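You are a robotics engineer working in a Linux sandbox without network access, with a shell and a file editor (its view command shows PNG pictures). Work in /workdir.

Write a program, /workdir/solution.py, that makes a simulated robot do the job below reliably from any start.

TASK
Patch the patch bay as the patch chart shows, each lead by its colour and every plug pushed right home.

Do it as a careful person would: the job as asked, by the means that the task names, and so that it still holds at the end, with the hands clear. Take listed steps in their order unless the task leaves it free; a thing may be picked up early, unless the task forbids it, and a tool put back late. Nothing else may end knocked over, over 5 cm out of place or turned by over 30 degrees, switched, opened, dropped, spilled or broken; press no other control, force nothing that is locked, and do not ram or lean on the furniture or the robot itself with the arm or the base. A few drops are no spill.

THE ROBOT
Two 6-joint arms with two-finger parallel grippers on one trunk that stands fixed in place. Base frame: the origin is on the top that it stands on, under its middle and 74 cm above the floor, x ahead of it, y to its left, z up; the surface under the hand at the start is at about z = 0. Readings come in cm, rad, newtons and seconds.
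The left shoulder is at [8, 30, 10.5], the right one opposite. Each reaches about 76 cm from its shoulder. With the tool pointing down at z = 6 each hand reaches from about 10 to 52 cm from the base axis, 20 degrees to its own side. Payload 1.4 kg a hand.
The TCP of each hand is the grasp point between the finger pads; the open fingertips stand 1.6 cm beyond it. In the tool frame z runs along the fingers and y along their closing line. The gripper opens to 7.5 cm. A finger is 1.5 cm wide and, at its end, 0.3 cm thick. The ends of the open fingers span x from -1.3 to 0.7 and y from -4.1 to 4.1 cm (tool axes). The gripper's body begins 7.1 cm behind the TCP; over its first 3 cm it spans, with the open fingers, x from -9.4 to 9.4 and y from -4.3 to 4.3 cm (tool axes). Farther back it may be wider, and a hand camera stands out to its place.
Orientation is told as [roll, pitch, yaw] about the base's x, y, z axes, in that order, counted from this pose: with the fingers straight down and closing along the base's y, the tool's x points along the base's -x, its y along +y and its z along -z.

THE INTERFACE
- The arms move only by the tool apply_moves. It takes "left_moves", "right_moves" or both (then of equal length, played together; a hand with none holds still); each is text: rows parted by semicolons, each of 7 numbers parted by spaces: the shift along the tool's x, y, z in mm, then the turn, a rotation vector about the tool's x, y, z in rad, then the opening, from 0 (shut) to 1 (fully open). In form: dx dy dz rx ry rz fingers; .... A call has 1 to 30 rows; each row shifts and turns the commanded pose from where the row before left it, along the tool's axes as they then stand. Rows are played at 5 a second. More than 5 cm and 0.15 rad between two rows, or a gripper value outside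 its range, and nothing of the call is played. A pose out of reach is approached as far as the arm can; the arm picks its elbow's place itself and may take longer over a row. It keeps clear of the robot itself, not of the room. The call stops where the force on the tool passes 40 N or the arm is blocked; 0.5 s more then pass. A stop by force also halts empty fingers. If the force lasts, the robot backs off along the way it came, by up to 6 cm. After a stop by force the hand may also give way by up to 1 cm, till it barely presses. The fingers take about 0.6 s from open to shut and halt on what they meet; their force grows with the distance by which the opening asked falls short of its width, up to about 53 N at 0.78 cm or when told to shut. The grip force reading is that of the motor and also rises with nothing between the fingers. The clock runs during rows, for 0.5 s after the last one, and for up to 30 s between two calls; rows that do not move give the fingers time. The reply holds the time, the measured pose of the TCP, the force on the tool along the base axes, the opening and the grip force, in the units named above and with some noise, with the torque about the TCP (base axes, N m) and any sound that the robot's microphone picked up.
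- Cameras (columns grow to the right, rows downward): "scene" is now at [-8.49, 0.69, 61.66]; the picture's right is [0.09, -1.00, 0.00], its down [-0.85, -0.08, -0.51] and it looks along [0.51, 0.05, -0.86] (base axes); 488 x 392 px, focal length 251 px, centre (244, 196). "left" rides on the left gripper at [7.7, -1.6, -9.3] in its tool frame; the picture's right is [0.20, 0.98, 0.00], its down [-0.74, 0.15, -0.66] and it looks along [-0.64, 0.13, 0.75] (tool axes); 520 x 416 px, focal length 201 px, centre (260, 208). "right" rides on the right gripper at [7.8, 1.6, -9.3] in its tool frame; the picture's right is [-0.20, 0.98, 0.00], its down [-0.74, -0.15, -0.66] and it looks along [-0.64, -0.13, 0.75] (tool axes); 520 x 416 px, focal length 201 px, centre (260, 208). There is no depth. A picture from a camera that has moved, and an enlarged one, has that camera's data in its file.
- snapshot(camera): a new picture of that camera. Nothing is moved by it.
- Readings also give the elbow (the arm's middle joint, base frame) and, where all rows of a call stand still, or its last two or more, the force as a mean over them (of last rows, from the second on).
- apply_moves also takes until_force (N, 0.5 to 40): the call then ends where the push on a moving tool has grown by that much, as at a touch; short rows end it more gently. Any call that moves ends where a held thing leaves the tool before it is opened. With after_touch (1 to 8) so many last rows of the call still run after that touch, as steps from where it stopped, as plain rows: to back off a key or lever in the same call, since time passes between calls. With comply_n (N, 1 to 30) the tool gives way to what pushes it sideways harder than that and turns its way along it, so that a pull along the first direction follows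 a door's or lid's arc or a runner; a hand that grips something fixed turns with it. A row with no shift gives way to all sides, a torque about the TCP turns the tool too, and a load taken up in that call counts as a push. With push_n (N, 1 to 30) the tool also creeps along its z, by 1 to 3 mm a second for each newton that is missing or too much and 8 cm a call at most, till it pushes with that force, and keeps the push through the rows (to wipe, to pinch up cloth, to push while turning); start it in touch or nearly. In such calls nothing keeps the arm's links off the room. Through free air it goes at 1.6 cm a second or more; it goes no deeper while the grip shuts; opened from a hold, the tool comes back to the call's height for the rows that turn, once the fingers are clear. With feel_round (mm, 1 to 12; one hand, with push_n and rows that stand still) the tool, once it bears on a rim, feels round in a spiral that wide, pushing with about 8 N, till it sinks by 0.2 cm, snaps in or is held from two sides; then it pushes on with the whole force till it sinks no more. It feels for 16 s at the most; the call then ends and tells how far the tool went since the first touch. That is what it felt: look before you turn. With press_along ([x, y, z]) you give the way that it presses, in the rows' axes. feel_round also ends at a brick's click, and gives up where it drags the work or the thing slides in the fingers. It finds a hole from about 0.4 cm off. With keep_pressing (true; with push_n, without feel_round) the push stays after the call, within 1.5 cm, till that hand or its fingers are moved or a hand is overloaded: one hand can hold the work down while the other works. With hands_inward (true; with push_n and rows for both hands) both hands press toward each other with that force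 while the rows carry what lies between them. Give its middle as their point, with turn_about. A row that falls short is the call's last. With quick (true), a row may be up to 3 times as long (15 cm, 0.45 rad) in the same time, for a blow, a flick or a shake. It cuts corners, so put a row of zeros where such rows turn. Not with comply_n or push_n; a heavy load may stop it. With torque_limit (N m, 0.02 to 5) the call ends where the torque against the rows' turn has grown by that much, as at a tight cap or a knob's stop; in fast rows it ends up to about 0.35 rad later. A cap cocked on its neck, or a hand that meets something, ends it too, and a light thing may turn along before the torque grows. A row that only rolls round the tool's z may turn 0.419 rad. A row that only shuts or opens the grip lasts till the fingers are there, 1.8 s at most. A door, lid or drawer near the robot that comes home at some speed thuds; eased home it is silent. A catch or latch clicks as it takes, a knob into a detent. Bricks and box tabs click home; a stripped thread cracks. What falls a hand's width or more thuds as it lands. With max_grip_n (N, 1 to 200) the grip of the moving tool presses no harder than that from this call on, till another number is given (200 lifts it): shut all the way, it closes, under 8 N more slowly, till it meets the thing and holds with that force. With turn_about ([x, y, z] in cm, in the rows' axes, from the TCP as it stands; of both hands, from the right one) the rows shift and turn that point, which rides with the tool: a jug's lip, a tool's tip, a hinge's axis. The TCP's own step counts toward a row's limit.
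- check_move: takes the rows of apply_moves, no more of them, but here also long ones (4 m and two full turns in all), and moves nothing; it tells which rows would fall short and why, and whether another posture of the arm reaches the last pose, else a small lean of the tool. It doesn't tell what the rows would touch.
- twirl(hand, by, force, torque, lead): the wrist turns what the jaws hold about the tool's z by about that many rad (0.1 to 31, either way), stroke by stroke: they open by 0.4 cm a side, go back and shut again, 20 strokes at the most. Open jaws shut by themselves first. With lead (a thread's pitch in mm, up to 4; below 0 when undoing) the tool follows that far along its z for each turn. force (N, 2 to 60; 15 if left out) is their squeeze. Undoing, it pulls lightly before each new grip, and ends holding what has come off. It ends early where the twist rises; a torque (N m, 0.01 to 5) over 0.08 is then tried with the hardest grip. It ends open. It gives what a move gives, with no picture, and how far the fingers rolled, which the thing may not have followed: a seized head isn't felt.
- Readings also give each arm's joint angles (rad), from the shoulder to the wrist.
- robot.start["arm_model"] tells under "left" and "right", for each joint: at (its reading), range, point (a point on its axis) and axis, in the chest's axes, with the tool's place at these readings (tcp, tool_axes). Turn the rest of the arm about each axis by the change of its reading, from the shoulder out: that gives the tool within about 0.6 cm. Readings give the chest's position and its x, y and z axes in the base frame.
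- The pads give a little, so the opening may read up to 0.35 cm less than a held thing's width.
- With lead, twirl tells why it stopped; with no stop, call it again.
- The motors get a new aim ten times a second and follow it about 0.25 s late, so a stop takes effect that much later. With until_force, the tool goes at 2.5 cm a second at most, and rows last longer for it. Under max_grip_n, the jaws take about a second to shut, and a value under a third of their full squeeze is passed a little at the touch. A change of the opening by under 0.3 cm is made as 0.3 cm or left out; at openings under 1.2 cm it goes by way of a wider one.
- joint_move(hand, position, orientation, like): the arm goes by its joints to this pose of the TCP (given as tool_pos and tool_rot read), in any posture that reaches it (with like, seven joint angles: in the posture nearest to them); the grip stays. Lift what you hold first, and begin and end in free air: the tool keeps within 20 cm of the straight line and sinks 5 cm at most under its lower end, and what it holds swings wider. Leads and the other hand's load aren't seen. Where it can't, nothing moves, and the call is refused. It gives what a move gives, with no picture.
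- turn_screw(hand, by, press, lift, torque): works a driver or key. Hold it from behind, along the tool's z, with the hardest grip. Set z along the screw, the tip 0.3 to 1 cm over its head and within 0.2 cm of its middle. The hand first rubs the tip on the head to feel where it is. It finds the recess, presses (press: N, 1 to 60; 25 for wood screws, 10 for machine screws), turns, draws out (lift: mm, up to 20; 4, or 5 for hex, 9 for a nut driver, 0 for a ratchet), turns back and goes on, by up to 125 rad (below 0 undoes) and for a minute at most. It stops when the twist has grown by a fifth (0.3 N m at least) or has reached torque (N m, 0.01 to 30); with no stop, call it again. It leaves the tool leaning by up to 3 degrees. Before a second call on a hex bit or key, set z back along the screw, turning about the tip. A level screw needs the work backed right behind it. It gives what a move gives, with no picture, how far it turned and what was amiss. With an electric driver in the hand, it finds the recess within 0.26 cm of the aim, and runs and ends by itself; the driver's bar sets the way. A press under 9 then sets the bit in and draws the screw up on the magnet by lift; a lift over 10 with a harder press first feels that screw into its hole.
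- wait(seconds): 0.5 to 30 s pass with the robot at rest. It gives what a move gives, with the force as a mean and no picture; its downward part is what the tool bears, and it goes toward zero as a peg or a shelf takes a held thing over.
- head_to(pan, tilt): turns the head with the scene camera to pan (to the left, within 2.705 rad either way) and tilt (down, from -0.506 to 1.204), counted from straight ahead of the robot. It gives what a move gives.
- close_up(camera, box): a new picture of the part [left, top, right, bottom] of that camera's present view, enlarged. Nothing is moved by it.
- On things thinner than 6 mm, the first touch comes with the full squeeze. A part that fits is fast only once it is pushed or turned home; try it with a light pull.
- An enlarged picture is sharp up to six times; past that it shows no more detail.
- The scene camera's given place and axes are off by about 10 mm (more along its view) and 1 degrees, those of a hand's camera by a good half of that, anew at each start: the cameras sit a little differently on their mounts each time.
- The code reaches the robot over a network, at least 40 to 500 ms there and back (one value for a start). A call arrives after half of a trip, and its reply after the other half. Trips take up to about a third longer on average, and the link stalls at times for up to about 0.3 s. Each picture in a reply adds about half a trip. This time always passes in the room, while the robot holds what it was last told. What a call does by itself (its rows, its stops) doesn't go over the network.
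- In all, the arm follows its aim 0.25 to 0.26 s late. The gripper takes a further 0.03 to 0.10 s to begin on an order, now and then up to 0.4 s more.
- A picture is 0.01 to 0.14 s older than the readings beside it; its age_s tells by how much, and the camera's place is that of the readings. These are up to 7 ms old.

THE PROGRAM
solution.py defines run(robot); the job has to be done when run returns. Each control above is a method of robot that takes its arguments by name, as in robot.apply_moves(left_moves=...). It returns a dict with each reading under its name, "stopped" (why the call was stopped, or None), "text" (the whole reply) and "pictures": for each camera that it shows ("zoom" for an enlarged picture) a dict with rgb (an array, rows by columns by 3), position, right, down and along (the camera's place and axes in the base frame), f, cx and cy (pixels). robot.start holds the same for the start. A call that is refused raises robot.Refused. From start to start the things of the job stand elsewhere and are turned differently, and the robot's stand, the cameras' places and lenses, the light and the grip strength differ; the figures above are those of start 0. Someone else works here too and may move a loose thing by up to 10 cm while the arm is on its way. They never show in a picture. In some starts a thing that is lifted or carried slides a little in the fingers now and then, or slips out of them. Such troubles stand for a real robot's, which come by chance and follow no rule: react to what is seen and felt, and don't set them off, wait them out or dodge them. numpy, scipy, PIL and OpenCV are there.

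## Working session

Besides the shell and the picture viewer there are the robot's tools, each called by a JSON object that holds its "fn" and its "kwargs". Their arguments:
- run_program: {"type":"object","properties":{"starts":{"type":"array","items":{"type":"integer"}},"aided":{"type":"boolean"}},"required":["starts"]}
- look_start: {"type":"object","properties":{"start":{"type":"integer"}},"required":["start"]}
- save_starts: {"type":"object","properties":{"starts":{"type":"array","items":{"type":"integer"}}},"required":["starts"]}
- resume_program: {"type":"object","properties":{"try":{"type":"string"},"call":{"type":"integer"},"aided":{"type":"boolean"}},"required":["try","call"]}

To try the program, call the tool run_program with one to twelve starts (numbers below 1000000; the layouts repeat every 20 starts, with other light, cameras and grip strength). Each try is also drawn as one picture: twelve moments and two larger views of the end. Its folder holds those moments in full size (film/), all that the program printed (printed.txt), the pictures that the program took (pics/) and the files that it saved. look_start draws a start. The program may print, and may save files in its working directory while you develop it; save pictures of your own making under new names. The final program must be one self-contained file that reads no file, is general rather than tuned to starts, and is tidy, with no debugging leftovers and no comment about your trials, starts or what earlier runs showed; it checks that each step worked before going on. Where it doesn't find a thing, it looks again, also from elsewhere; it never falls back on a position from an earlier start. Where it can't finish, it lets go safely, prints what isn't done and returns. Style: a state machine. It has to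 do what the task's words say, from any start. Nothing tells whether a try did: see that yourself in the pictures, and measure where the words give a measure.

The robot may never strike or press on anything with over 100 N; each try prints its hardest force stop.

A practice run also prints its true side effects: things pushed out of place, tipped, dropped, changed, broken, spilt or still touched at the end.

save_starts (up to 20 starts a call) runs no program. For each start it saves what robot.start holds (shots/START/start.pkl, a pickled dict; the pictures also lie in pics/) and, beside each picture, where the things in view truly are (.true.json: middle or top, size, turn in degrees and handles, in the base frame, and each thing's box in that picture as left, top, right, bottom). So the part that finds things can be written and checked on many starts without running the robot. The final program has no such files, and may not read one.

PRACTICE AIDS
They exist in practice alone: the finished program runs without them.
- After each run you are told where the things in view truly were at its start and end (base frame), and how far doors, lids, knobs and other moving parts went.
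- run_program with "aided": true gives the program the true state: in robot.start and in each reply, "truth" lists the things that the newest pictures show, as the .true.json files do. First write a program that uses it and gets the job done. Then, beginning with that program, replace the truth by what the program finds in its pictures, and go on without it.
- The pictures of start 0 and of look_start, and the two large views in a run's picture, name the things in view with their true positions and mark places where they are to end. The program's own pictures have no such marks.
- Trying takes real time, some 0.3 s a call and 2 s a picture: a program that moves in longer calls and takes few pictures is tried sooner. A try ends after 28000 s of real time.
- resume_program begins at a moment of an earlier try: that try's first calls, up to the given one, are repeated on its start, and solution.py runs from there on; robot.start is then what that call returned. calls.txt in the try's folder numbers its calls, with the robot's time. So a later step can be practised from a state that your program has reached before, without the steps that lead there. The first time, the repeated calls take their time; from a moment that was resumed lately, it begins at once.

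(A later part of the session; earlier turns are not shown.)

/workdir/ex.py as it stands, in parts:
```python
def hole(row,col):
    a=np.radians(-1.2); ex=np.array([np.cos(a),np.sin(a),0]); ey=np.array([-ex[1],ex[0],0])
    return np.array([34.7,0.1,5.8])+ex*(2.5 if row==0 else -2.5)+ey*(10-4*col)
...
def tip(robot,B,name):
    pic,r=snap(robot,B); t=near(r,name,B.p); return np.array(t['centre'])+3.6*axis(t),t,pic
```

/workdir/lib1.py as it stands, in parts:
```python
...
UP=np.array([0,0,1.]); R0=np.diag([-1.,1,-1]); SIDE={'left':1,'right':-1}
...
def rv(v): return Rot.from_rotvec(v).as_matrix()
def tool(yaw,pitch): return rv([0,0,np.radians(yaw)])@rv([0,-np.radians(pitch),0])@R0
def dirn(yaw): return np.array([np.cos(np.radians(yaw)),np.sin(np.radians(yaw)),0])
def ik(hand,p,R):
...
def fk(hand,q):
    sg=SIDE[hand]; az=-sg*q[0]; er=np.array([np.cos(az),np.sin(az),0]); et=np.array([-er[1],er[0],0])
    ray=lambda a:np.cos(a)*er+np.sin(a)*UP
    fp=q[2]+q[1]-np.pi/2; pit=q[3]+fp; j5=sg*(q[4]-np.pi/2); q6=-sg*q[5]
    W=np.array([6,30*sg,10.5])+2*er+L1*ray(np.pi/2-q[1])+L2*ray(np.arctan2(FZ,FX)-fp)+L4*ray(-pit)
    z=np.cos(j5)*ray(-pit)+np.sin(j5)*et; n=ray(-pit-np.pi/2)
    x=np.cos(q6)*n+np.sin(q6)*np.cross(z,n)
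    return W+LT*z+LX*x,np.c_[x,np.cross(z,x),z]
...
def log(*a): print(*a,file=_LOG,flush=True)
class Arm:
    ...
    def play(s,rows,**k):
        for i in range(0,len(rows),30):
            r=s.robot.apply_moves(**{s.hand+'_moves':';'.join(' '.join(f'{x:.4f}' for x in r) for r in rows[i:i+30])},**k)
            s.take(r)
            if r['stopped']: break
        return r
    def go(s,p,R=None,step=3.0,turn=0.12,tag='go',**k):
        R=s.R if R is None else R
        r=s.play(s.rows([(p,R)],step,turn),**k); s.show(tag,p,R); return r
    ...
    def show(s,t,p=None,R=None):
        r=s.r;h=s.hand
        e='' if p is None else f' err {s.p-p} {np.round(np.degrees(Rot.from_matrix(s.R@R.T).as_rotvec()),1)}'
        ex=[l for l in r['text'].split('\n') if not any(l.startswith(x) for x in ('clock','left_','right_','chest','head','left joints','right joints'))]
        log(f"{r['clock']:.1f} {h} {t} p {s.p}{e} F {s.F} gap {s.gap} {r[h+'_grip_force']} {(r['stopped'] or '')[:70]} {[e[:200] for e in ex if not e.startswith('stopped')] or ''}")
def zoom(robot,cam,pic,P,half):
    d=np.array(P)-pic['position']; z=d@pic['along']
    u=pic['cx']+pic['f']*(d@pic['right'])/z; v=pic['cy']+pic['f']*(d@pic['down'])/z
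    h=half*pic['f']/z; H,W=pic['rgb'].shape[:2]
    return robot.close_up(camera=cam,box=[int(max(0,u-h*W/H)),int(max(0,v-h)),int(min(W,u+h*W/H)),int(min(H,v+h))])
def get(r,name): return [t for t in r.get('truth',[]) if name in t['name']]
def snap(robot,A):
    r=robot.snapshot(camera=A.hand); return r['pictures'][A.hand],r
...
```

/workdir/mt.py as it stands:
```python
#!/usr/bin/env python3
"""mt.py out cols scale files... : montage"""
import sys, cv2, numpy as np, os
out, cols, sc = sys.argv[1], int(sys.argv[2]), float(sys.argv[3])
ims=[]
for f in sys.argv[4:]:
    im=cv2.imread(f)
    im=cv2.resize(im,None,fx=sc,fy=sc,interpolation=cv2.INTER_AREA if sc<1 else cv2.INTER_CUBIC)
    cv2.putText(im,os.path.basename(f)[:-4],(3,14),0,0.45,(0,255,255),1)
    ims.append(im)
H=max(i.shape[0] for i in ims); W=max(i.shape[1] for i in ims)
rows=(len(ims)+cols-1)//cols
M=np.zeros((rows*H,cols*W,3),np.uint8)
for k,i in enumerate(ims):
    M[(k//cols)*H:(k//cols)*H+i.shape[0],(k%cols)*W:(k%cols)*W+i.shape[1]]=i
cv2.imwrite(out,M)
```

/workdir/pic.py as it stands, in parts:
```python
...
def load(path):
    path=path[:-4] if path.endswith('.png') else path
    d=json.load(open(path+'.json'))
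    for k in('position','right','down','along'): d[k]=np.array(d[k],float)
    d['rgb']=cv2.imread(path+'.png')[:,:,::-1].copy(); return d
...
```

```bash
cd /workdir; d=$(ls -d runs/017*); cat $d/log.txt | cut -c1-300; ls $d/pics/*zoom.png | wc -l; python mt.py v/b.png 5 0.7 $(ls $d/pics/*zoom.png | tail -18)
```

```text
103.2 left push 8 p [36.62 -6.17 10.05] F [ 1.5 -1.3  8.6] gap 1.26 53.3  
AFTER [-0.13 -0.2  -0.99] 4 11.0
106.3 left push 12 p [36.56 -6.12  9.94] F [-0.5  1.1 12. ] gap 1.26 52.8  
AFTER [-0.23 -0.2  -0.99] 4 11.0
109.3 left push 16 p [36.56 -6.12  9.86] F [-1.4  3.2 16.9] gap 1.26 52.7  
AFTER [-0.13 -0.2  -0.99] 4 11.0
112.4 left push 20 p [36.75 -6.35  9.14] F [-3.3  3.4 19. ] gap 1.26 53.5  
AFTER [-0.05 -0.17 -1.7 ] 2 10.0
115.4 left push 25 p [36.76 -6.37  8.94] F [-6.9  7.3 25.1] gap 1.26 53.1  
AFTER [-0.05 -0.17 -1.7 ] 2 10.0
118.5 left push 30 p [36.81 -6.39  8.41] F [-9.1 10.7 30.5] gap 1.26 53.8  
AFTER [ 0.05 -0.27 -1.8 ] 2 10.0
119.8 left grip p [37.63 -7.36  7.98] F [-0.1  1.4  0.9] gap 2.46 0.3 stopped in row 1 (left hand): the force on the tool passed its limit a ['stops so far: 1, the hardest at 40 N']
121.5 left go p [32.61 -2.41  8.72] err [-0.07  0.   -0.76] [ 1.5  1.  -0.4] F [ 4.9 -5.7  1.3] gap 2.46 0.1  ['stops so far: 1, the hardest at 40 N']
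124.5 left swing p [25.64 26.15 21.73] err [-0.36  0.15 -0.27] [0.1 0.5 0.6] F [-0.5 -3.  -5.3] gap 2.46 0.1  ['stops so far: 1, the hardest at 40 N']
[{'name': 'green lead', 'centre': [41.5, -11.5, 7.5], 'corners': [[34.2, -18.9, 2.3], [46.5, -12.1, 5.5], [47.3, -10.9, 7.9], [37.0, -6.0, 11.1]], 'top_z': 13.4}, {'name': 'green plug', 'centre': [37.0, -6.0, 7.7], 'size': [1.4, 1.4, 7.2], 'yaw': 7.0, 'tilt': 1, 'foot_top_z': [4.1, 11.3]}, {'name': 
{'name': 'green plug', 'centre': [32.3, -21.6, 1.3], 'size': [1.4, 1.4, 7.2], 'yaw': -18.0, 'tilt': 73, 'foot_top_z': [-0.7, 3.3]} [-0.3  -0.91 -0.29]
128.6 right swing p [ 31.32 -24.21   9.47] err [-0.15 -0.04 -0.13] [ 0.5 -0.2 -0.7] F [-4.2 -2.1 -2.3] gap 3.01 0.1  ['stops so far: 1, the hardest at 40 N']
130.0 right go p [ 31.65 -24.09   5.12] err [0.18 0.08 0.52] [-0.  -0.1  0. ] F [5.  1.4 3. ] gap 3.01 0.0  ['stops so far: 1, the hardest at 40 N']
131.2 right go p [ 31.5  -24.15   2.62] err [0.03 0.02 0.02] [-0.  -0.1  0.3] F [-0.8  0.2  1.4] gap 3.01 0.1  ['stops so far: 1, the hardest at 40 N']
133.3 right go p [ 31.41 -24.22   2.01] err [-0.06 -0.05  1.41] [-0.1  0.   0.2] F [ 0.9 -0.3  0.6] gap 3.0 0.1 stopped in row 6 (right hand): the force on the tool changed by as muc ['stops so far: 1, the hardest at 40 N']
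134.6 right grip p [ 31.37 -24.29   2.02] F [-2.6 -1.6 -0.3] gap 0.48 52.4  ['stops so far: 1, the hardest at 40 N']
136.0 right go p [ 31.27 -24.34   8.33] err [-0.1  -0.05 -0.69] [-0.6  1.   0.3] F [ 0.3 -0.4 -3. ] gap 0.48 53.1  ['stops so far: 1, the hardest at 40 N']
139.5 right swing p [22.41 -0.16 12.59] err [ 0.41 -0.16  0.59] [ 0. -1. -1.] F [ 1.2 -1.7  4.4] gap 0.48 52.8  ['stops so far: 1, the hardest at 40 N']
140.3 right go p [21.99  0.04 12.04] err [-0.01  0.04  0.04] [0.1 0.  0.2] F [ 1.3 -2.7  2.8] gap 0.48 53.0  ['stops so far: 1, the hardest at 40 N']
{'name': 'green plug', 'centre': [21.3, 1.9, 14.9], 'size': [1.4, 1.4, 7.2], 'yaw': 61.0, 'tilt': 12, 'foot_top_z': [11.2, 18.6]} plug in A [-3.24  0.68  1.07] [ 0.18 -0.1  -0.98] [ 0.   -0.26 -0.97]
143.2 left swing p [18.77  7.2  16.14] err [ 0.04  0.46 -0.26] [0.8 0.2 1. ] F [-0.2  3.8 -4.1] gap 3.36 0.1  ['stops so far: 1, the hardest at 40 N']
144.0 left go p [18.62  6.77 16.28] err [-0.11  0.03 -0.12] [ 0.4  0.  -0. ] F [-1.2  2.9 -3.1] gap 3.36 0.1  ['stops so far: 1, the hardest at 40 N']
145.9 left go p [20.25  4.05 16.21] err [-0.02  0.05  0.11] [-0.  -0.2 -0.3] F [-1.4  3.8 -3.4] gap 3.36 0.1  ['stops so far: 1, the hardest at 40 N']
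147.2 left go p [21.18  2.44 16.4 ] err [-0.12  0.1  -0.14] [ 0.2  0.2 -0.4] F [-2.5  2.9 -3.6] gap 3.36 0.0  ['stops so far: 1, the hardest at 40 N']
148.1 left go p [21.3   2.23 16.68] err [ 0.   -0.11  0.14] [ 0.1  0.1 -0.4] F [0.8 2.1 1.3] gap 3.36 0.3  ['stops so far: 1, the hardest at 40 N']
150.3 left grip p [21.25  2.15 16.71] F [-0.4  2.2  0. ] gap 1.26 53.1  ['stops so far: 1, the hardest at 40 N']
151.6 right grip p [21.97  0.01 11.97] F [ 0.3 -0.6  1.3] gap 2.58 0.1  ['stops so far: 1, the hardest at 40 N']
152.8 right go p [21.94 -6.66 12.99] err [-0.05  0.35  0.17] [ 0.5 -0.2  0.7] F [ 0.5  3.7 -3. ] gap 2.58 0.0  ['stops so far: 1, the hardest at 40 N']
157.1 right swing p [ 26.01 -25.98  21.59] err [ 0.01  0.02 -0.41] [0.  0.1 0.9] F [-1.4  2.9 -4.4] gap 2.58 0.1  ['stops so far: 1, the hardest at 40 N']
{'name': 'green plug', 'centre': [21.4, 1.9, 14.9], 'size': [1.4, 1.4, 7.2], 'yaw': 61.0, 'tilt': 12, 'foot_top_z': [11.2, 18.6]} plug in B [1.01 0.26 1.51] [0.52 0.24 0.82]
159.0 left swing p [30.1   7.39 15.06] err [-0.09 -0.6   0.26] [-1.8 -0.4  0.4] F [-4.7  3.2 -0.6] gap 1.26 53.0  ['stops so far: 1, the hardest at 40 N']
160.0 left go p [32.    6.34 12.39] err [-0.19  0.35  0.09] [ 0.7  0.5 -0. ] F [-5.6  4.9  0.2] gap 1.26 52.9  ['stops so far: 1, the hardest at 40 N']
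161.1 left go p [32.66  5.7  12.28] err [ 0.66 -0.18  0.69] [-0.4 -1.1  0.1] F [ 2.7 -1.8  3.4] gap 1.26 53.5  ['stops so far: 1, the hardest at 40 N']
162.1 left go p [32.12  5.82 11.57] err [ 0.16  0.08 -0.31] [ 0.2 -0.3 -0.1] F [-1.1  3.3  0.7] gap 1.26 53.1  ['stops so far: 1, the hardest at 40 N']
163.2 left go p [31.94  5.64 11.57] err [ 0.02 -0.12 -0.1 ] [ 0.1 -0.2 -0.1] F [ 3.6 -0.7  0.6] gap 1.26 52.8  ['stops so far: 1, the hardest at 40 N']
BEFORE [ 0.1  -0.14  0.5 ] 3 76.0
166.0 left go p [32.01  5.71 10.11] err [0.07 0.07 0.74] [-0.1 -0.5  0.2] F [ 1.  -0.4  5. ] gap 1.26 52.8  ['stops so far: 1, the hardest at 40 N']
AFTER [ 0.2  -0.04 -0.9 ] 3 76.0
168.9 left push 25 p [31.98  5.64  9.03] F [-5.6  6.6 21.7] gap 1.26 53.1  ['stops so far: 1, the hardest at 40 N']
AFTER [ 0.14 -0.02 -1.6 ] 2 77.0
170.2 left grip p [32.37  5.4   7.76] F [-2.8  1.7 -1. ] gap 2.46 0.0 stopped in row 2 (left hand): the force on the tool passed its limit a ['stops so far: 2, the hardest at 40 N']
171.8 left go p [27.56 10.17  9.25] err [ 0.14 -0.18 -0.01] [0. 0. 0.] F [ 3.6 -3.1  2.1] gap 2.46 0.0  ['stops so far: 2, the hardest at 40 N']
174.0 left swing p [25.88 26.26 21.61] err [-0.12  0.26 -0.39] [ 0.3  0.6 -0. ] F [-0.4 -4.  -3.9] gap 2.46 0.1  ['stops so far: 2, the hardest at 40 N']
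[{'name': 'green lead', 'centre': [34.8, -2.1, 9.7], 'corners': [[32.1, 6.0, 11.3], [35.1, -7.3, 7.4], [38.7, -7.0, 12.1], [33.0, 6.1, 13.4]], 'top_z': 13.4}, {'name': 'green plug', 'centre': [37.1, -5.9, 7.7], 'size': [1.4, 1.4, 7.2], 'yaw': 6.0, 'tilt': 0, 'foot_top_z': [4.1, 11.3]}, {'name': 'gre
19
```

View /workdir/v/b.png

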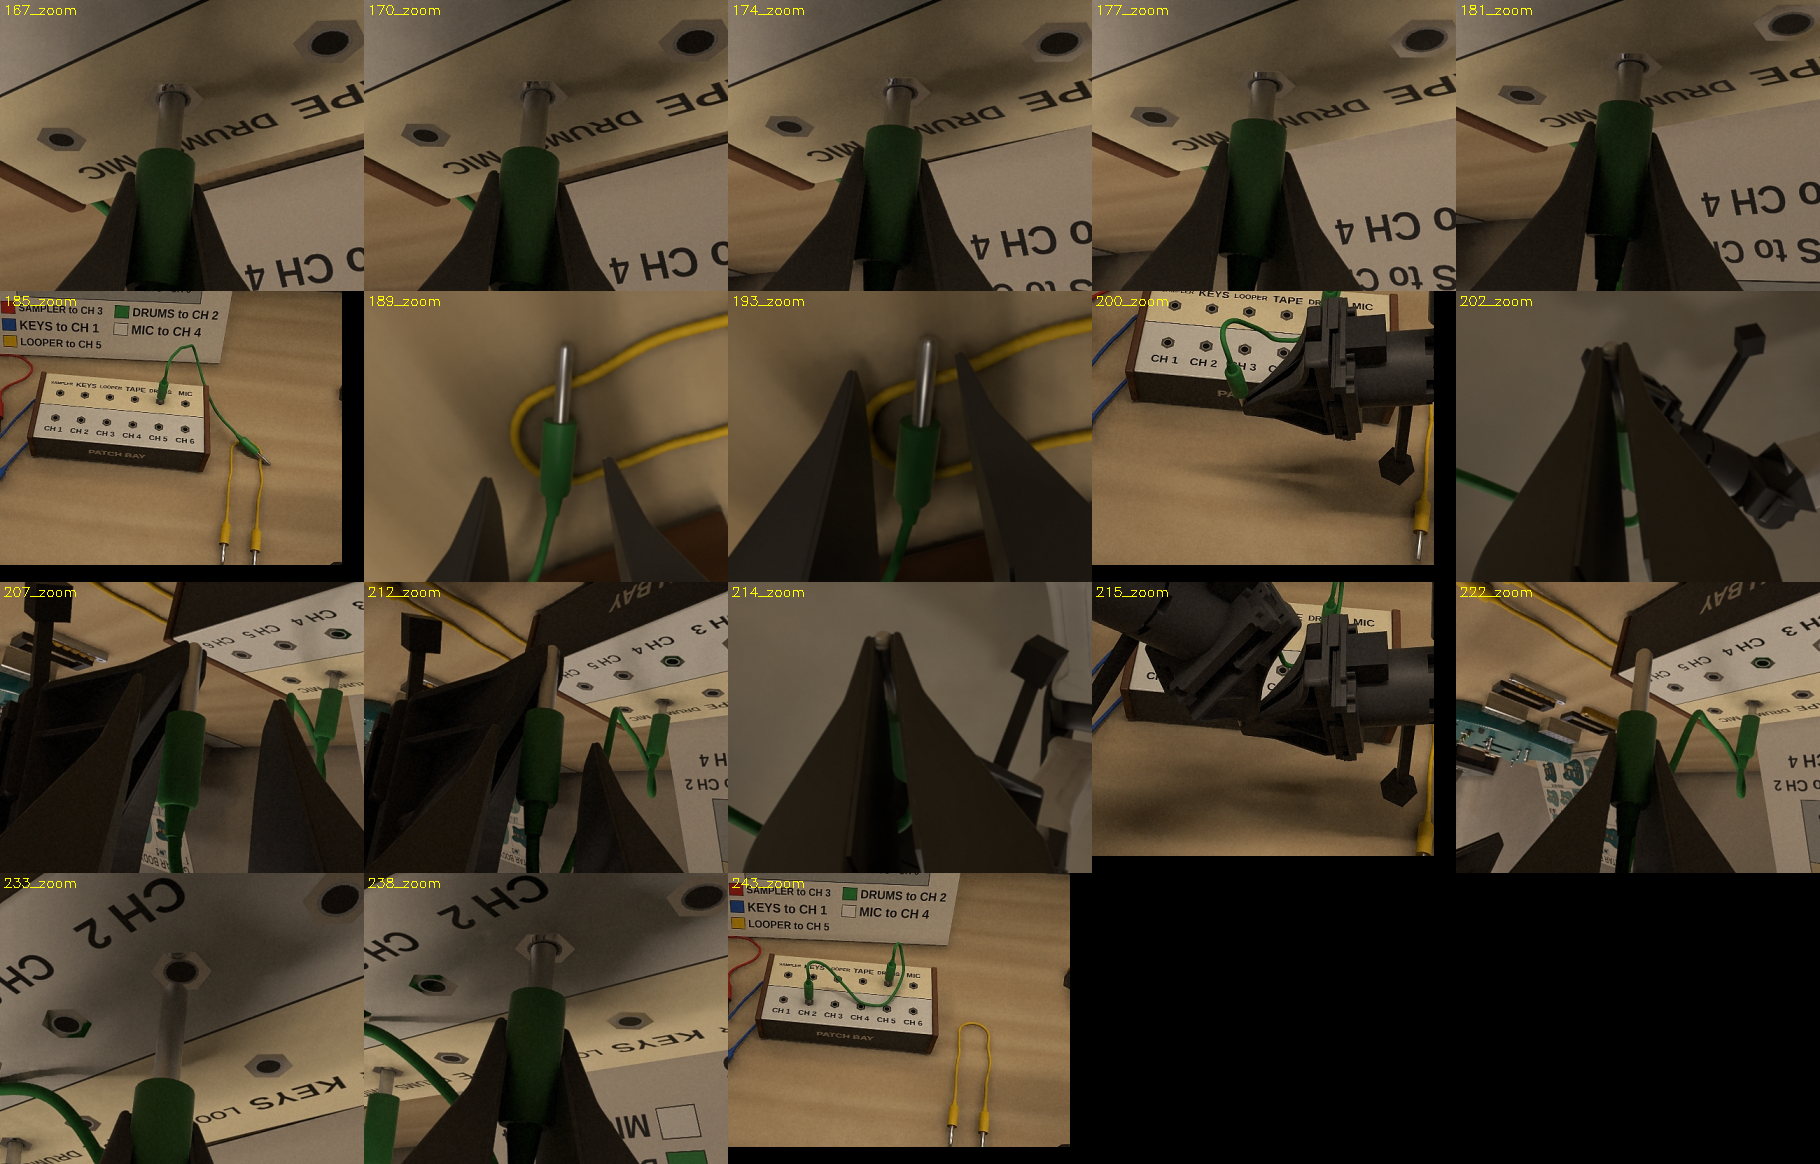

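View /workdir/runs/017_start0/film.png

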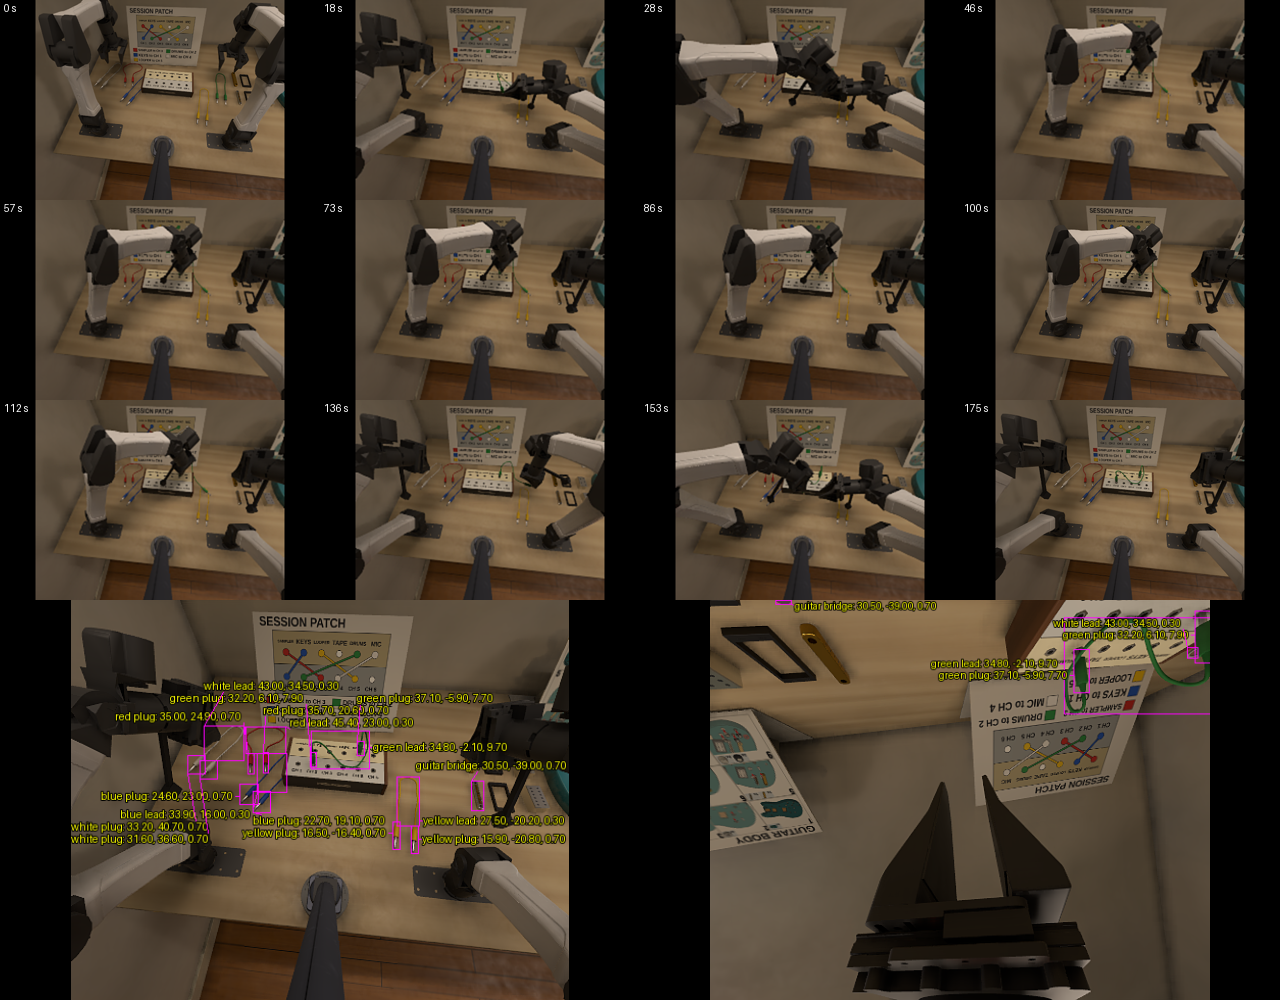

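```bash
cd /workdir; sed -i "s/ F {s.F} gap/ F {s.F} T {r[h+'_torque']} gap/; s/if not e.startswith('stopped')/if not e.startswith('stop')/" lib1.py; cat > t.py <<'EOF'
def run(robot):
    B=Arm(robot,'left'); name='green plug'
    H=hole(0,4); R=tool(-45,30)
    def push(n,rows=10,**k):
        B.play([np.r_[np.zeros(6),0]]*rows,push_n=n,press_along=list(B.R.T@[0,0,-1.]),**k); B.show(f'push {n}',H,R)
        T,t,pic=tip(robot,B,name); zoom(robot,B.hand,pic,H+[0,0,1.5],3.5); log('AFTER',T-H,t['tilt'],t['yaw'],B.r['left_joint angles'])
    for n in (12,16,20,24,28,30): push(n,15,comply_n=1)
EOF
cat lib1.py ex.py t.py > solution.py
```

```text
(no output)
```

{"fn": "resume_program", "kwargs": {"try": "016_start0", "call": 141, "aided": true}}

```text
start 0: the program ran to its end; ended at 125 s after 18 calls; force stops 0; side effects: pb green a is still touched; pb green lead is still touched; picture: runs/018_start0/film.png
truly, at the start (base frame, cm): red lead middle [45.4, 23.0, 0.3]; red plug middle [35.0, 24.9, 0.7], turned -80.0 degrees; red plug middle [35.7, 20.6, 0.7], turned -80.0 degrees; blue lead middle [33.9, 16.0, 0.3]; blue plug middle [24.6, 23.0, 0.7], turned -116.0 degrees; blue plug middle [22.7, 19.1, 0.7], turned -116.0 degrees; yellow lead middle [27.5, -20.2, 0.3]; yellow plug middle [16.5, -16.4, 0.7], turned -98.0 degrees; yellow plug middle [15.9, -20.7, 0.7], turned -98.0 degrees; green lead middle [40.2, -30.8, 0.3]; green plug middle [29.1, -27.3, 0.7], turned -97.0 degrees; green plug middle [28.6, -31.6, 0.7], turned -97.0 degrees; white lead middle [43.0, 34.5, 0.3]; white plug middle [33.2, 40.7, 0.7], turned -111.0 degrees; white plug middle [31.6, 36.6, 0.7], turned -111.0 degrees; tailpiece middle [43.1, -39.0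, 0.7], turned -90.0 degrees
truly, at the end (base frame, cm): red lead middle [45.4, 23.0, 0.3]; red plug middle [35.0, 24.9, 0.7], turned -80.0 degrees; red plug middle [35.7, 20.6, 0.7], turned -80.0 degrees; blue lead middle [33.9, 16.0, 0.3]; blue plug middle [24.6, 23.0, 0.7], turned -116.0 degrees; blue plug middle [22.7, 19.1, 0.7], turned -116.0 degrees; yellow lead middle [27.5, -20.2, 0.3]; yellow plug middle [16.5, -16.4, 0.7], turned -98.0 degrees; yellow plug middle [15.9, -20.7, 0.7], turned -98.0 degrees; green lead middle [41.4, -11.7, 7.4]; green plug middle [37.0, -5.9, 6.4], turned 11.0 degrees; green plug middle [32.3, -21.6, 1.3], turned -18.0 degrees; white lead middle [43.0, 34.5, 0.3]; white plug middle [33.2, 40.7, 0.7], turned -111.0 degrees; white plug middle [31.6, 36.6, 0.7], turned -111.0 degrees; patch bay middle [34.7, 0.1, 3.0], turned -91.0 degrees
```

```bash
cd /workdir; d=$(ls -d runs/018*); cat $d/log.txt | cut -c1-300
```

```text
104.0 left push 12 p [36.59 -6.16  9.9 ] err [-0.48 -0.21  4.1 ] [-0.8 -0.6  0.2] F [ 1.1 -1.1 13.9] T [0.34, 0.35, -0.05] gap 1.26 53.3  
AFTER [-0.13 -0.2  -1.09] 4 11.0 [0.878, 0.454, 0.0, 1.415, 0.733, 1.62, 0.084]
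108.0 left push 16 p [36.62 -6.11  9.74] err [-0.45 -0.16  3.94] [-0.9 -0.6  0.3] F [-6.6  7.8 14.9] T [0.21, 0.17, 0.03] gap 1.26 52.8  
AFTER [-0.13 -0.2  -1.09] 4 11.0 [0.876, 0.454, 0.0, 1.421, 0.726, 1.618, 0.084]
112.0 left push 20 p [36.69 -6.28  8.92] err [-0.38 -0.33  3.12] [-2.1 -1.5  0.3] F [-3.   3.3 21.7] T [0.25, 0.34, -0.02] gap 1.26 52.3  
AFTER [-0.05 -0.17 -1.8 ] 2 11.0 [0.876, 0.442, 0.0, 1.48, 0.654, 1.618, 0.087]
116.2 left push 24 p [36.69 -6.2   7.7 ] err [-0.38 -0.25  1.9 ] [-4.3 -2.9  0.5] F [-2.   2.6 21.5] T [0.25, 0.17, 0.07] gap 1.26 53.1  ['heard: snap']
AFTER [-0.06 -0.11 -3.  ] 1 11.0 [0.874, 0.408, 0.0, 1.595, 0.525, 1.613, 0.089]
120.2 left push 28 p [36.27 -5.99  6.84] err [-0.8  -0.04  1.04] [-8.8 -6.6  0.4] F [-2.2  2.8 26.1] T [0.19, 0.19, 0.01] gap 1.26 53.1  
AFTER [-0.06 -0.11 -3.  ] 1 11.0 [0.878, 0.33, 0.0, 1.787, 0.311, 1.613, 0.091]
124.8 left push 30 p [36.69 -6.13  8.  ] err [-0.38 -0.18  2.2 ] [-19.9 -16.    1.3] F [-2.5  4.8  6. ] T [0.15, 0.24, 0.02] gap 1.26 53.8 stopped in row 15 (left hand): the arm was blocked; the commanded pose 
AFTER [-0.06 -0.01 -3.  ] 1 11.0 [0.876, 0.208, 0.0, 2.059, -0.093, 1.625, 0.101]
```

```bash
cd /workdir; cat > t.py <<'EOF'
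def run(robot):
    B=Arm(robot,'left'); out=[]
    cp,cR=B.p.copy(),B.R.copy(); rad=dirn(-48); tan=dirn(42)
    def rec(): out.append(dict(cp=cp.tolist(),cR=cR.tolist(),p=B.p.tolist(),R=B.R.tolist(),q=B.r['left_joint angles'],F=B.r['left_mean force'] if 'left_mean force' in B.r else B.r['left_force'],T=B.r['left_torque']))
    rec()
    steps=[(-.3*UP,0*UP)]*4+[(-.3*rad,0*UP)]*3+[(.4*rad,0*UP)]*2+[(0*UP,.02*tan)]*3+[(0*UP,-.03*tan)]*3+[(.3*tan,0*UP)]*3+[(-.4*tan,0*UP)]*4+[(0*UP,.03*rad)]*3+[(0*UP,-.04*rad)]*3+[(0*UP,.04*UP)]*3+[(0*UP,-.05*UP)]*4+[(.3*UP,0*UP)]*3
    for d,w in steps:
        B.play([np.r_[cR.T@d*10,cR.T@w,0]]+[np.zeros(7)]*3); cp=cp+d; cR=rv(w)@cR; rec(); B.show('s')
    json.dump(out,open('k.json','w'))
EOF
cat lib1.py ex.py t.py > solution.py
```

```text
(no output)
```

{"fn": "resume_program", "kwargs": {"try": "016_start0", "call": 141, "aided": true}}

```text
start 0: the program ran to its end; ended at 155 s after 38 calls; force stops 0; side effects: pb green a is still touched; pb green lead is still touched; picture: runs/019_start0/film.png
truly, at the start (base frame, cm): red lead middle [45.4, 23.0, 0.3]; red plug middle [35.0, 24.9, 0.7], turned -80.0 degrees; red plug middle [35.7, 20.6, 0.7], turned -80.0 degrees; blue lead middle [33.9, 16.0, 0.3]; blue plug middle [24.6, 23.0, 0.7], turned -116.0 degrees; blue plug middle [22.7, 19.1, 0.7], turned -116.0 degrees; yellow lead middle [27.5, -20.2, 0.3]; yellow plug middle [16.5, -16.4, 0.7], turned -98.0 degrees; yellow plug middle [15.9, -20.7, 0.7], turned -98.0 degrees; green lead middle [40.2, -30.8, 0.3]; green plug middle [29.1, -27.3, 0.7], turned -97.0 degrees; green plug middle [28.6, -31.6, 0.7], turned -97.0 degrees; white lead middle [43.0, 34.5, 0.3]; white plug middle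 [33.2, 40.7, 0.7], turned -111.0 degrees; white plug middle [31.6, 36.6, 0.7], turned -111.0 degrees; tailpiece middle [43.1, -39.0, 0.7], turned -90.0 degrees
truly, at the end (base frame, cm): red lead middle [45.4, 23.0, 0.3]; red plug middle [35.0, 24.9, 0.7], turned -80.0 degrees; red plug middle [35.7, 20.6, 0.7], turned -80.0 degrees; blue lead middle [33.9, 16.0, 0.3]; blue plug middle [24.6, 23.0, 0.7], turned -116.0 degrees; blue plug middle [22.7, 19.1, 0.7], turned -116.0 degrees; yellow lead middle [27.5, -20.2, 0.3]; yellow plug middle [16.5, -16.4, 0.7], turned -98.0 degrees; yellow plug middle [15.9, -20.7, 0.7], turned -98.0 degrees; green lead middle [40.9, -12.3, 8.4]; green plug middle [36.9, -5.9, 8.4], turned 8.0 degrees; green plug middle [32.3, -21.6, 1.3], turned -18.0 degrees; white lead middle [43.0, 34.5, 0.3]; patch bay middle [34.7, 0.1, 3.0], turned -91.0 degrees; patch chart middle [60.4, 4.1, 13.3], turned -88.0 degrees; guitar bridge middle [30.5, -39.0, 0.7], turned -90.0 degrees
```

```bash
cd /workdir; d=$(ls -d runs/019*); cat $d/log.txt | cut -c1-130 | head -14; cat > /tmp/k.py <<EOF
exec(open('/workdir/lib1.py').read())
D=json.load(open('$d/k.json'))
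def jac(h,q):
    p,R=fk(h,q); J=np.zeros((6,6))
    for i in range(6):
        e=np.zeros(6); e[i]=1e-5; p2,R2=fk(h,q+e); J[:3,i]=(p2-p)/1e-5/100; J[3:,i]=Rot.from_matrix(R2@R.T).as_rotvec()/1e-5
    return J
X=[];Y=[]
for d in D:
    qc=ik('left',np.array(d['cp']),np.array(d['cR']))[0]; q=ik('left',np.array(d['p']),np.array(d['R']))[0]
    X.append(qc-q); Y.append(-jac('left',q).T@np.r_[d['F'],d['T']])
X=np.array(X);Y=np.array(Y)
for i in range(6):
    k,b=np.polyfit(X[:,i],Y[:,i],1); print(i,round(k,1),round(b,2),'res',np.std(Y[:,i]-k*X[:,i]-b).round(3),'range',np.ptp(Y[:,i]).round(2))
print(q,np.array(D[-1]['q']))
EOF
python /tmp/k.py
```

```text
101.8 left s p [36.63 -6.19 10.21] F [-1.7  3.6  0.2] T [-0.08, -0.02, -0.04] gap 1.26 53.1  
103.2 left s p [36.62 -6.2  10.2 ] F [0.  0.8 2. ] T [0.06, 0.1, -0.09] gap 1.26 52.9  
104.7 left s p [36.62 -6.21 10.19] F [ 1.5 -1.5  4.5] T [0.13, 0.16, -0.06] gap 1.26 53.5  
106.1 left s p [36.63 -6.22 10.16] F [ 2.1 -2.7  6.6] T [0.15, 0.14, -0.03] gap 1.26 52.8  
107.6 left s p [36.59 -6.17 10.16] F [ 2.6 -2.3  6.1] T [0.15, 0.17, -0.04] gap 1.26 53.1  
109.0 left s p [36.56 -6.13 10.19] F [ 2.8 -3.1  5.3] T [0.11, 0.08, -0.02] gap 1.26 53.0  
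110.4 left s p [36.53 -6.1  10.19] F [ 3.4 -3.2  5.4] T [0.09, 0.14, -0.03] gap 1.26 53.0  
111.9 left s p [36.53 -6.11 10.16] F [-3.9  5.3  0.9] T [-0.02, 0.01, -0.01] gap 1.26 53.1  
113.3 left s p [36.59 -6.13 10.16] F [-4.2  5.8  0.1] T [-0.03, 0.02, -0.03] gap 1.26 53.2  
114.7 left s p [36.62 -6.2  10.14] F [-4.1  5.4  1.3] T [-0.06, -0.01, 0.01] gap 1.26 53.6  
116.2 left s p [36.68 -6.26 10.15] F [-3.5  5.6  0.1] T [-0.1, -0.05, -0.02] gap 1.26 53.2  
117.6 left s p [36.71 -6.29 10.15] F [-3.9  5.   0.8] T [-0.03, -0.04, -0.01] gap 1.26 53.1  
119.1 left s p [36.7  -6.27 10.13] F [ 5.1 -6.2  7.2] T [0.16, 0.16, -0.03] gap 1.26 52.6  
120.5 left s p [36.65 -6.18 10.11] F [ 3.  -2.1  6.3] T [0.15, 0.17, -0.04] gap 1.26 53.0  
0 77.1 0.26 res 0.111 range 2.29
1 -104.1 2.17 res 0.811 range 3.36
2 120.7 -2.16 res 0.869 range 5.46
3 -50.0 -1.13 res 0.835 range 3.85
4 3.2 -0.06 res 0.095 range 0.5
5 8.6 0.08 res 0.038 range 0.34
[0.87 0.44 1.43 0.71 1.59 0.04] [0.87 0.44 0.   1.43 0.72 1.59 0.04]
```

```bash
cd /workdir; cat > t.py <<'EOF'
def run(robot):
    B=Arm(robot,'left'); name='green plug'
    H=hole(0,4); R=tool(-45,30); p0=B.p.copy()
    def push(n,rows=10,**k):
        r=B.play([np.r_[np.zeros(6),0]]*rows,push_n=n,press_along=list(B.R.T@[0,0,-1.]),**k); B.show(f'push {n} {k}',p0,R)
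        T,t,pic=tip(robot,B,name); log('   AFTER',T-H,t['tilt'],t['yaw'],B.R.T@(np.array(t['centre'])-B.p)); return 'snap' in r['text'] or T[2]<2.9
    def out():
        for i in range(6):
            B.go(np.r_[p0[:2],min(p0[2]+.2,B.p[2]+1.2)],R,step=0.5,tag='   up')
            if B.p[2]>p0[2]-0.2: break
        T,t,pic=tip(robot,B,name); log('   OUT',T-H,t['tilt'],t['yaw'],B.R.T@(np.array(t['centre'])-B.p),[b['centre'] for b in get(snap(robot,B)[1],'patch bay')])
    for n,k,rows in ((26,dict(feel_round=1),2),(26,dict(comply_n=3),6),(26,dict(comply_n=6),6),(26,dict(comply_n=1),6),(26,{},6)):
        for i in range(5):
            if push(n,rows,**k): break
        out()
EOF
cat lib1.py ex.py t.py > solution.py
```

```text
(no output)
```

{"fn": "resume_program", "kwargs": {"try": "016_start0", "call": 141, "aided": true}}

```text
start 0: the program ran to its end; ended at 246 s after 70 calls; force stops 0; side effects: pb green a is still touched; pb green lead is still touched; picture: runs/020_start0/film.png
truly, at the start (base frame, cm): red lead middle [45.4, 23.0, 0.3]; red plug middle [35.0, 24.9, 0.7], turned -80.0 degrees; red plug middle [35.7, 20.6, 0.7], turned -80.0 degrees; blue lead middle [33.9, 16.0, 0.3]; blue plug middle [24.6, 23.0, 0.7], turned -116.0 degrees; blue plug middle [22.7, 19.1, 0.7], turned -116.0 degrees; yellow lead middle [27.5, -20.2, 0.3]; yellow plug middle [16.5, -16.4, 0.7], turned -98.0 degrees; yellow plug middle [15.9, -20.7, 0.7], turned -98.0 degrees; green lead middle [40.2, -30.8, 0.3]; green plug middle [29.1, -27.3, 0.7], turned -97.0 degrees; green plug middle [28.6, -31.6, 0.7], turned -97.0 degrees; white lead middle [43.0, 34.5, 0.3]; white plug middle [33.2, 40.7, 0.7], turned -111.0 degrees; white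 plug middle [31.6, 36.6, 0.7], turned -111.0 degrees; tailpiece middle [43.1, -39.0, 0.7], turned -90.0 degrees
truly, at the end (base frame, cm): red lead middle [45.4, 23.0, 0.3]; red plug middle [35.0, 24.9, 0.7], turned -80.0 degrees; red plug middle [35.7, 20.6, 0.7], turned -80.0 degrees; blue lead middle [33.9, 16.0, 0.3]; blue plug middle [24.6, 23.0, 0.7], turned -116.0 degrees; blue plug middle [22.7, 19.1, 0.7], turned -116.0 degrees; yellow lead middle [27.5, -20.2, 0.3]; yellow plug middle [16.5, -16.4, 0.7], turned -98.0 degrees; yellow plug middle [15.9, -20.7, 0.7], turned -98.0 degrees; green lead middle [41.3, -12.2, 6.8]; green plug middle [36.9, -6.0, 6.4], turned 8.0 degrees; green plug middle [32.3, -21.6, 1.3], turned -18.0 degrees; white lead middle [43.0, 34.5, 0.3]; patch bay middle [34.6, 0.2, 3.0], turned -91.0 degrees; patch chart middle [60.4, 4.1, 13.3], turned -88.0 degrees; guitar bridge middle [30.5, -39.0, 0.7], turned -90.0 degrees
```

```bash
cd /workdir; d=$(ls -d runs/020*); cat $d/log.txt | cut -c1-330 | sed 's/ p \[[^]]*\]//'
```

```text
118.2 left push 26 {'feel_round': 1} err [ 0.   -0.11 -0.45] [-0.1 -0.3 -0. ] F [-1.4  1.6 13.2] T [0.34, 0.29, 0.04] gap 1.26 53.3  ['the left tool went since the first touch: [0.02, -0.01, -0.24]']
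   AFTER [-0.14 -0.23 -1.2 ] 3 11.0 [0.81 0.36 1.36]
135.2 left push 26 {'feel_round': 1} err [-0.05 -0.11 -0.61] [-1.2 -1.3  0.5] F [-0.8  3.2 11. ] T [0.19, 0.4, -0.08] gap 1.26 52.8  ['the left tool went since the first touch: [0.02, -0.01, -0.16]']
   AFTER [-0.14 -0.23 -1.4 ] 3 11.0 [0.83 0.4  1.39]
152.3 left push 26 {'feel_round': 1} err [-0.09 -0.12 -0.78] [-3.4 -3.6  1.1] F [ 2.6  1.2 11.1] T [0.09, 0.47, -0.1] gap 1.26 52.7  ['the left tool went since the first touch: [0.01, -0.01, -0.16]']
   AFTER [-0.13 -0.23 -1.5 ] 3 12.0 [0.85 0.44 1.3 ]
169.4 left push 26 {'feel_round': 1} err [-0.12 -0.15 -0.89] [-5.2 -5.3  1.5] F [ 0.   1.8 10.2] T [0.06, 0.29, -0.07] gap 1.26 53.5  ['the left tool went since the first touch: [0.01, -0.01, -0.1]']
   AFTER [-0.05 -0.17 -1.6 ] 2 13.0 [0.83 0.55 1.3 ]
186.5 left push 26 {'feel_round': 1} err [-0.16 -0.18 -0.99] [-5.9 -6.5  2.1] F [ 0.8  2.1 10.7] T [0.0, 0.26, -0.01] gap 1.26 53.3  ['the left tool went since the first touch: [0.0, 0.0, -0.08]']
   AFTER [-0.04 -0.17 -1.7 ] 2 14.0 [0.86 0.59 1.29]
187.9 left    up err [ 0.03 -0.18 -1.19] [-0.2  0.2  0.5] F [-1.8  6.2  4.3] T [-0.42, -0.13, 0.16] gap 1.26 53.0  
189.2 left    up err [-0.01 -0.16 -1.14] [0.7 0.9 0.5] F [-3.5  6.1  0.1] T [-0.44, -0.14, 0.18] gap 1.26 52.8  
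190.4 left    up err [ 0.01 -0.1  -1.08] [ 0.8  1.  -0.7] F [ 2.5 -1.3  1.2] T [-0.43, -0.12, 0.18] gap 1.26 53.4  
191.7 left    up err [ 0.02 -0.06 -1.  ] [ 0.9  1.2 -0.7] F [ 4.2 -2.4  0.7] T [-0.35, -0.01, 0.06] gap 1.26 52.7  
192.9 left    up err [ 0.02 -0.02 -0.94] [ 1.   1.1 -0.5] F [ 7.2 -3.5  0.2] T [-0.38, -0.13, -0.06] gap 1.26 53.1  
193.9 left    up err [ 0.05 -0.04 -0.84] [ 1.   0.7 -0.2] F [10.6 -7.6  0.7] T [-0.32, 0.03, -0.05] gap 1.26 53.0  
   OUT [-0.05 -0.17 -1.7 ] 2 10.0 [0.85 0.35 1.69] [[34.7, 0.1, 3.0]]
196.2 left push 26 {'comply_n': 3} err [-0.04 -0.04 -0.85] [-1.3 -1.4 -0.1] F [ 8.1 -6.3  5.8] T [0.08, 0.44, -0.02] gap 1.26 53.3  
   AFTER [-0.05 -0.17 -1.7 ] 2 10.0 [0.78 0.41 1.5 ]
198.2 left push 26 {'comply_n': 3} err [-0.12 -0.06 -1.08] [-3.9 -3.5 -0.1] F [ 1.1 -1.3 14. ] T [0.26, 0.36, 0.0] gap 1.26 53.1  
   AFTER [-0.05 -0.17 -1.7 ] 2 10.0 [0.69 0.5  1.28]
200.3 left push 26 {'comply_n': 3} err [-0.06 -0.08 -1.37] [-5.5 -4.7 -0.1] F [-3.9  6.  19.3] T [0.22, 0.2, 0.1] gap 1.26 53.1  
   AFTER [-0.05 -0.17 -1.8 ] 2 10.0 [0.66 0.47 1.07]
202.4 left push 26 {'comply_n': 3} err [-0.13 -0.15 -1.9 ] [-6.9 -5.8 -0.1] F [-6.2  8.6 21.7] T [0.18, 0.2, 0.07] gap 1.26 53.1  
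   AFTER [-0.06 -0.11 -2.  ] 1 10.0 [0.49 0.57 0.79]
204.4 left push 26 {'comply_n': 3} err [-0.1  -0.11 -2.6 ] [-9.1 -7.3 -0.1] F [-2.5  3.8 21.5] T [0.21, 0.18, 0.03] gap 1.26 53.3  ['heard: snap']
   AFTER [-0.06 -0.11 -3.  ] 1 10.0 [0.72 0.54 0.99]
205.8 left    up err [-0.05 -0.08 -1.28] [-0.   0.3  0.1] F [-5.1  6.1 16.6] T [-0.37, -0.19, -0.03] gap 1.26 53.2  
207.1 left    up err [-0.04 -0.08 -1.13] [ 0.6  0.9 -0.1] F [-4.5  4.4 13.1] T [-0.41, -0.18, 0.07] gap 1.26 53.1  
208.3 left    up err [-0.03 -0.06 -1.15] [ 1.   1.2 -0.1] F [-0.9  3.3 10.2] T [-0.46, -0.18, 0.07] gap 1.26 52.7  
209.5 left    up err [-0.02 -0.05 -1.1 ] [ 1.   1.2 -0. ] F [ 1.6 -0.8  8.1] T [-0.42, -0.16, 0.08] gap 1.26 52.6  
210.8 left    up err [ 0.02 -0.03 -1.14] [ 1.   1.2 -0. ] F [ 2.8 -2.6  5.1] T [-0.42, -0.17, 0.04] gap 1.26 53.0  
212.0 left    up err [ 0.04  0.   -1.08] [0.9 0.9 0.1] F [ 9.2 -9.   5.2] T [-0.4, 0.05, -0.01] gap 1.26 52.3  
   OUT [ 0.05 -0.17 -3.  ] 2 9.0 [0.59 0.4  1.44] [[34.7, 0.1, 3.0]]
214.2 left push 26 {'comply_n': 6} err [-0.07  0.01 -2.48] [-1.9 -1.2  0. ] F [ 4.7 -3.  13.1] T [0.02, 0.37, 0.0] gap 1.26 53.1  
   AFTER [-0.05 -0.07 -3.  ] 2 9.0 [0.62 0.48 1.2 ]
215.6 left    up err [-0.04  0.   -1.21] [0.3 0.3 0. ] F [-1.6  4.3  5.7] T [-0.44, 0.02, 0.02] gap 1.26 52.4  
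216.9 left    up err [-0.01  0.   -1.11] [ 1.   0.8 -0. ] F [-2.   3.8  1.5] T [-0.5, -0.01, 0.04] gap 1.26 52.4  
218.1 left    up err [ 0.02  0.01 -1.1 ] [ 1.4  1.2 -0. ] F [ 4.5 -3.7  1.8] T [-0.5, 0.08, 0.01] gap 1.26 52.8  
219.4 left    up err [ 0.04 -0.01 -1.15] [1.3 1.1 0.1] F [ 6.3 -4.2 -1.1] T [-0.53, 0.08, -0.02] gap 1.26 52.7  
220.6 left    up err [ 0.03  0.   -1.12] [1.2 1.  0.1] F [ 6.3 -4.3  0.2] T [-0.58, -0.12, 0.03] gap 1.26 52.9  
221.8 left    up err [ 0.03  0.03 -1.15] [ 1.1  0.9 -0. ] F [ 7.3 -4.1 -3.4] T [-0.57, -0.07, 0.04] gap 1.26 53.2  
   OUT [-0.05 -0.17 -2.9 ] 2 9.0 [0.65 0.32 1.48] [[34.7, 0.1, 3.0]]
224.1 left push 26 {'comply_n': 1} err [-0.01 -0.03 -2.27] [-1.1 -0.9 -0.1] F [ 7.3 -7.9  5.2] T [0.03, 0.29, 0.03] gap 1.26 53.3  
   AFTER [-0.05 -0.07 -3.  ] 2 9.0 [0.77 0.46 1.36]
225.5 left    up err [-0.03  0.06 -1.22] [-0.   0.1 -0.1] F [-2.2  4.3 -1.7] T [-0.36, -0.06, 0.04] gap 1.26 52.7  
226.8 left    up err [-0.01  0.02 -1.12] [ 1.   1.  -0.2] F [-0.9  1.5 -2.8] T [-0.41, -0.13, 0.06] gap 1.26 52.4  
228.0 left    up err [ 0.    0.04 -1.11] [ 1.2  1.  -0.2] F [ 0.7  0.6 -6.2] T [-0.42, -0.18, -0.02] gap 1.26 52.9  
229.2 left    up err [-0.05  0.1  -1.09] [ 1.4  1.2 -0.2] F [ 5.9 -4.  -5.8] T [-0.48, -0.09, -0.03] gap 1.26 52.7  
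230.5 left    up err [-0.08  0.09 -1.1 ] [ 1.3  1.1 -0. ] F [ 12.6 -11.4  -7.3] T [-0.46, -0.09, -0.09] gap 1.26 53.5  
231.7 left    up err [-0.09  0.09 -0.97] [ 1.3  0.9 -0.1] F [ 8.9 -9.1 -9.8] T [-0.54, -0.05, -0.07] gap 1.26 53.2  
   OUT [-0.26 -0.07 -2.7 ] 2 8.0 [0.84 0.28 1.65] [[34.6, 0.2, 3.0]]
234.0 left push 26 {} err [-0.11  0.05 -1.8 ] [-0.9 -0.9  0. ] F [ 11.7 -11.4   0.3] T [-0.01, 0.29, -0.04] gap 1.26 53.3  
   AFTER [-0.24 -0.14 -2.7 ] 3 9.0 [0.87 0.33 1.5 ]
236.0 left push 26 {} err [-0.16  0.03 -2.03] [-3.6 -3.1 -0. ] F [ 6.6 -6.3  7.8] T [0.12, 0.45, -0.04] gap 1.26 52.4  
   AFTER [-0.24 -0.13 -2.7 ] 3 10.0 [0.81 0.39 1.26]
238.0 left push 26 {} err [-0.15 -0.02 -2.47] [-5.9 -5.  -0. ] F [ 0.1  1.8 16. ] T [0.18, 0.43, -0.03] gap 1.26 52.1  
   AFTER [-0.15 -0.07 -3.  ] 2 10.0 [0.76 0.5  1.12]
239.5 left    up err [ 0.01 -0.13 -1.17] [-0.3 -0.1  0.1] F [-4.9  6.7  7.7] T [-0.48, -0.14, 0.07] gap 1.26 52.9  
240.7 left    up err [ 0.05 -0.1  -1.13] [0.6 0.5 0.1] F [-3.8  4.2  2.8] T [-0.58, -0.09, 0.1] gap 1.26 52.6  
241.9 left    up err [ 0.07 -0.09 -1.1 ] [1.1 0.9 0.1] F [ 2.6 -1.6  3.1] T [-0.43, -0.03, 0.02] gap 1.26 53.3  
243.2 left    up err [ 0.04 -0.08 -1.16] [1.  1.  0.1] F [ 3.7 -3.8  0.7] T [-0.51, -0.12, 0.02] gap 1.26 52.8  
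244.5 left    up err [ 0.02 -0.03 -1.15] [1.1 1.1 0.2] F [ 2.6 -2.9  0.2] T [-0.54, -0.16, 0.06] gap 1.26 52.9  
245.7 left    up err [ 0.03  0.02 -1.15] [0.9 0.9 0.1] F [ 2.5 -2.6 -1.9] T [-0.53, -0.11, 0.11] gap 1.26 52.7  
   OUT [-0.16 -0.17 -3.  ] 2 8.0 [0.77 0.25 1.52] [[34.6, 0.2, 3.0]]
```

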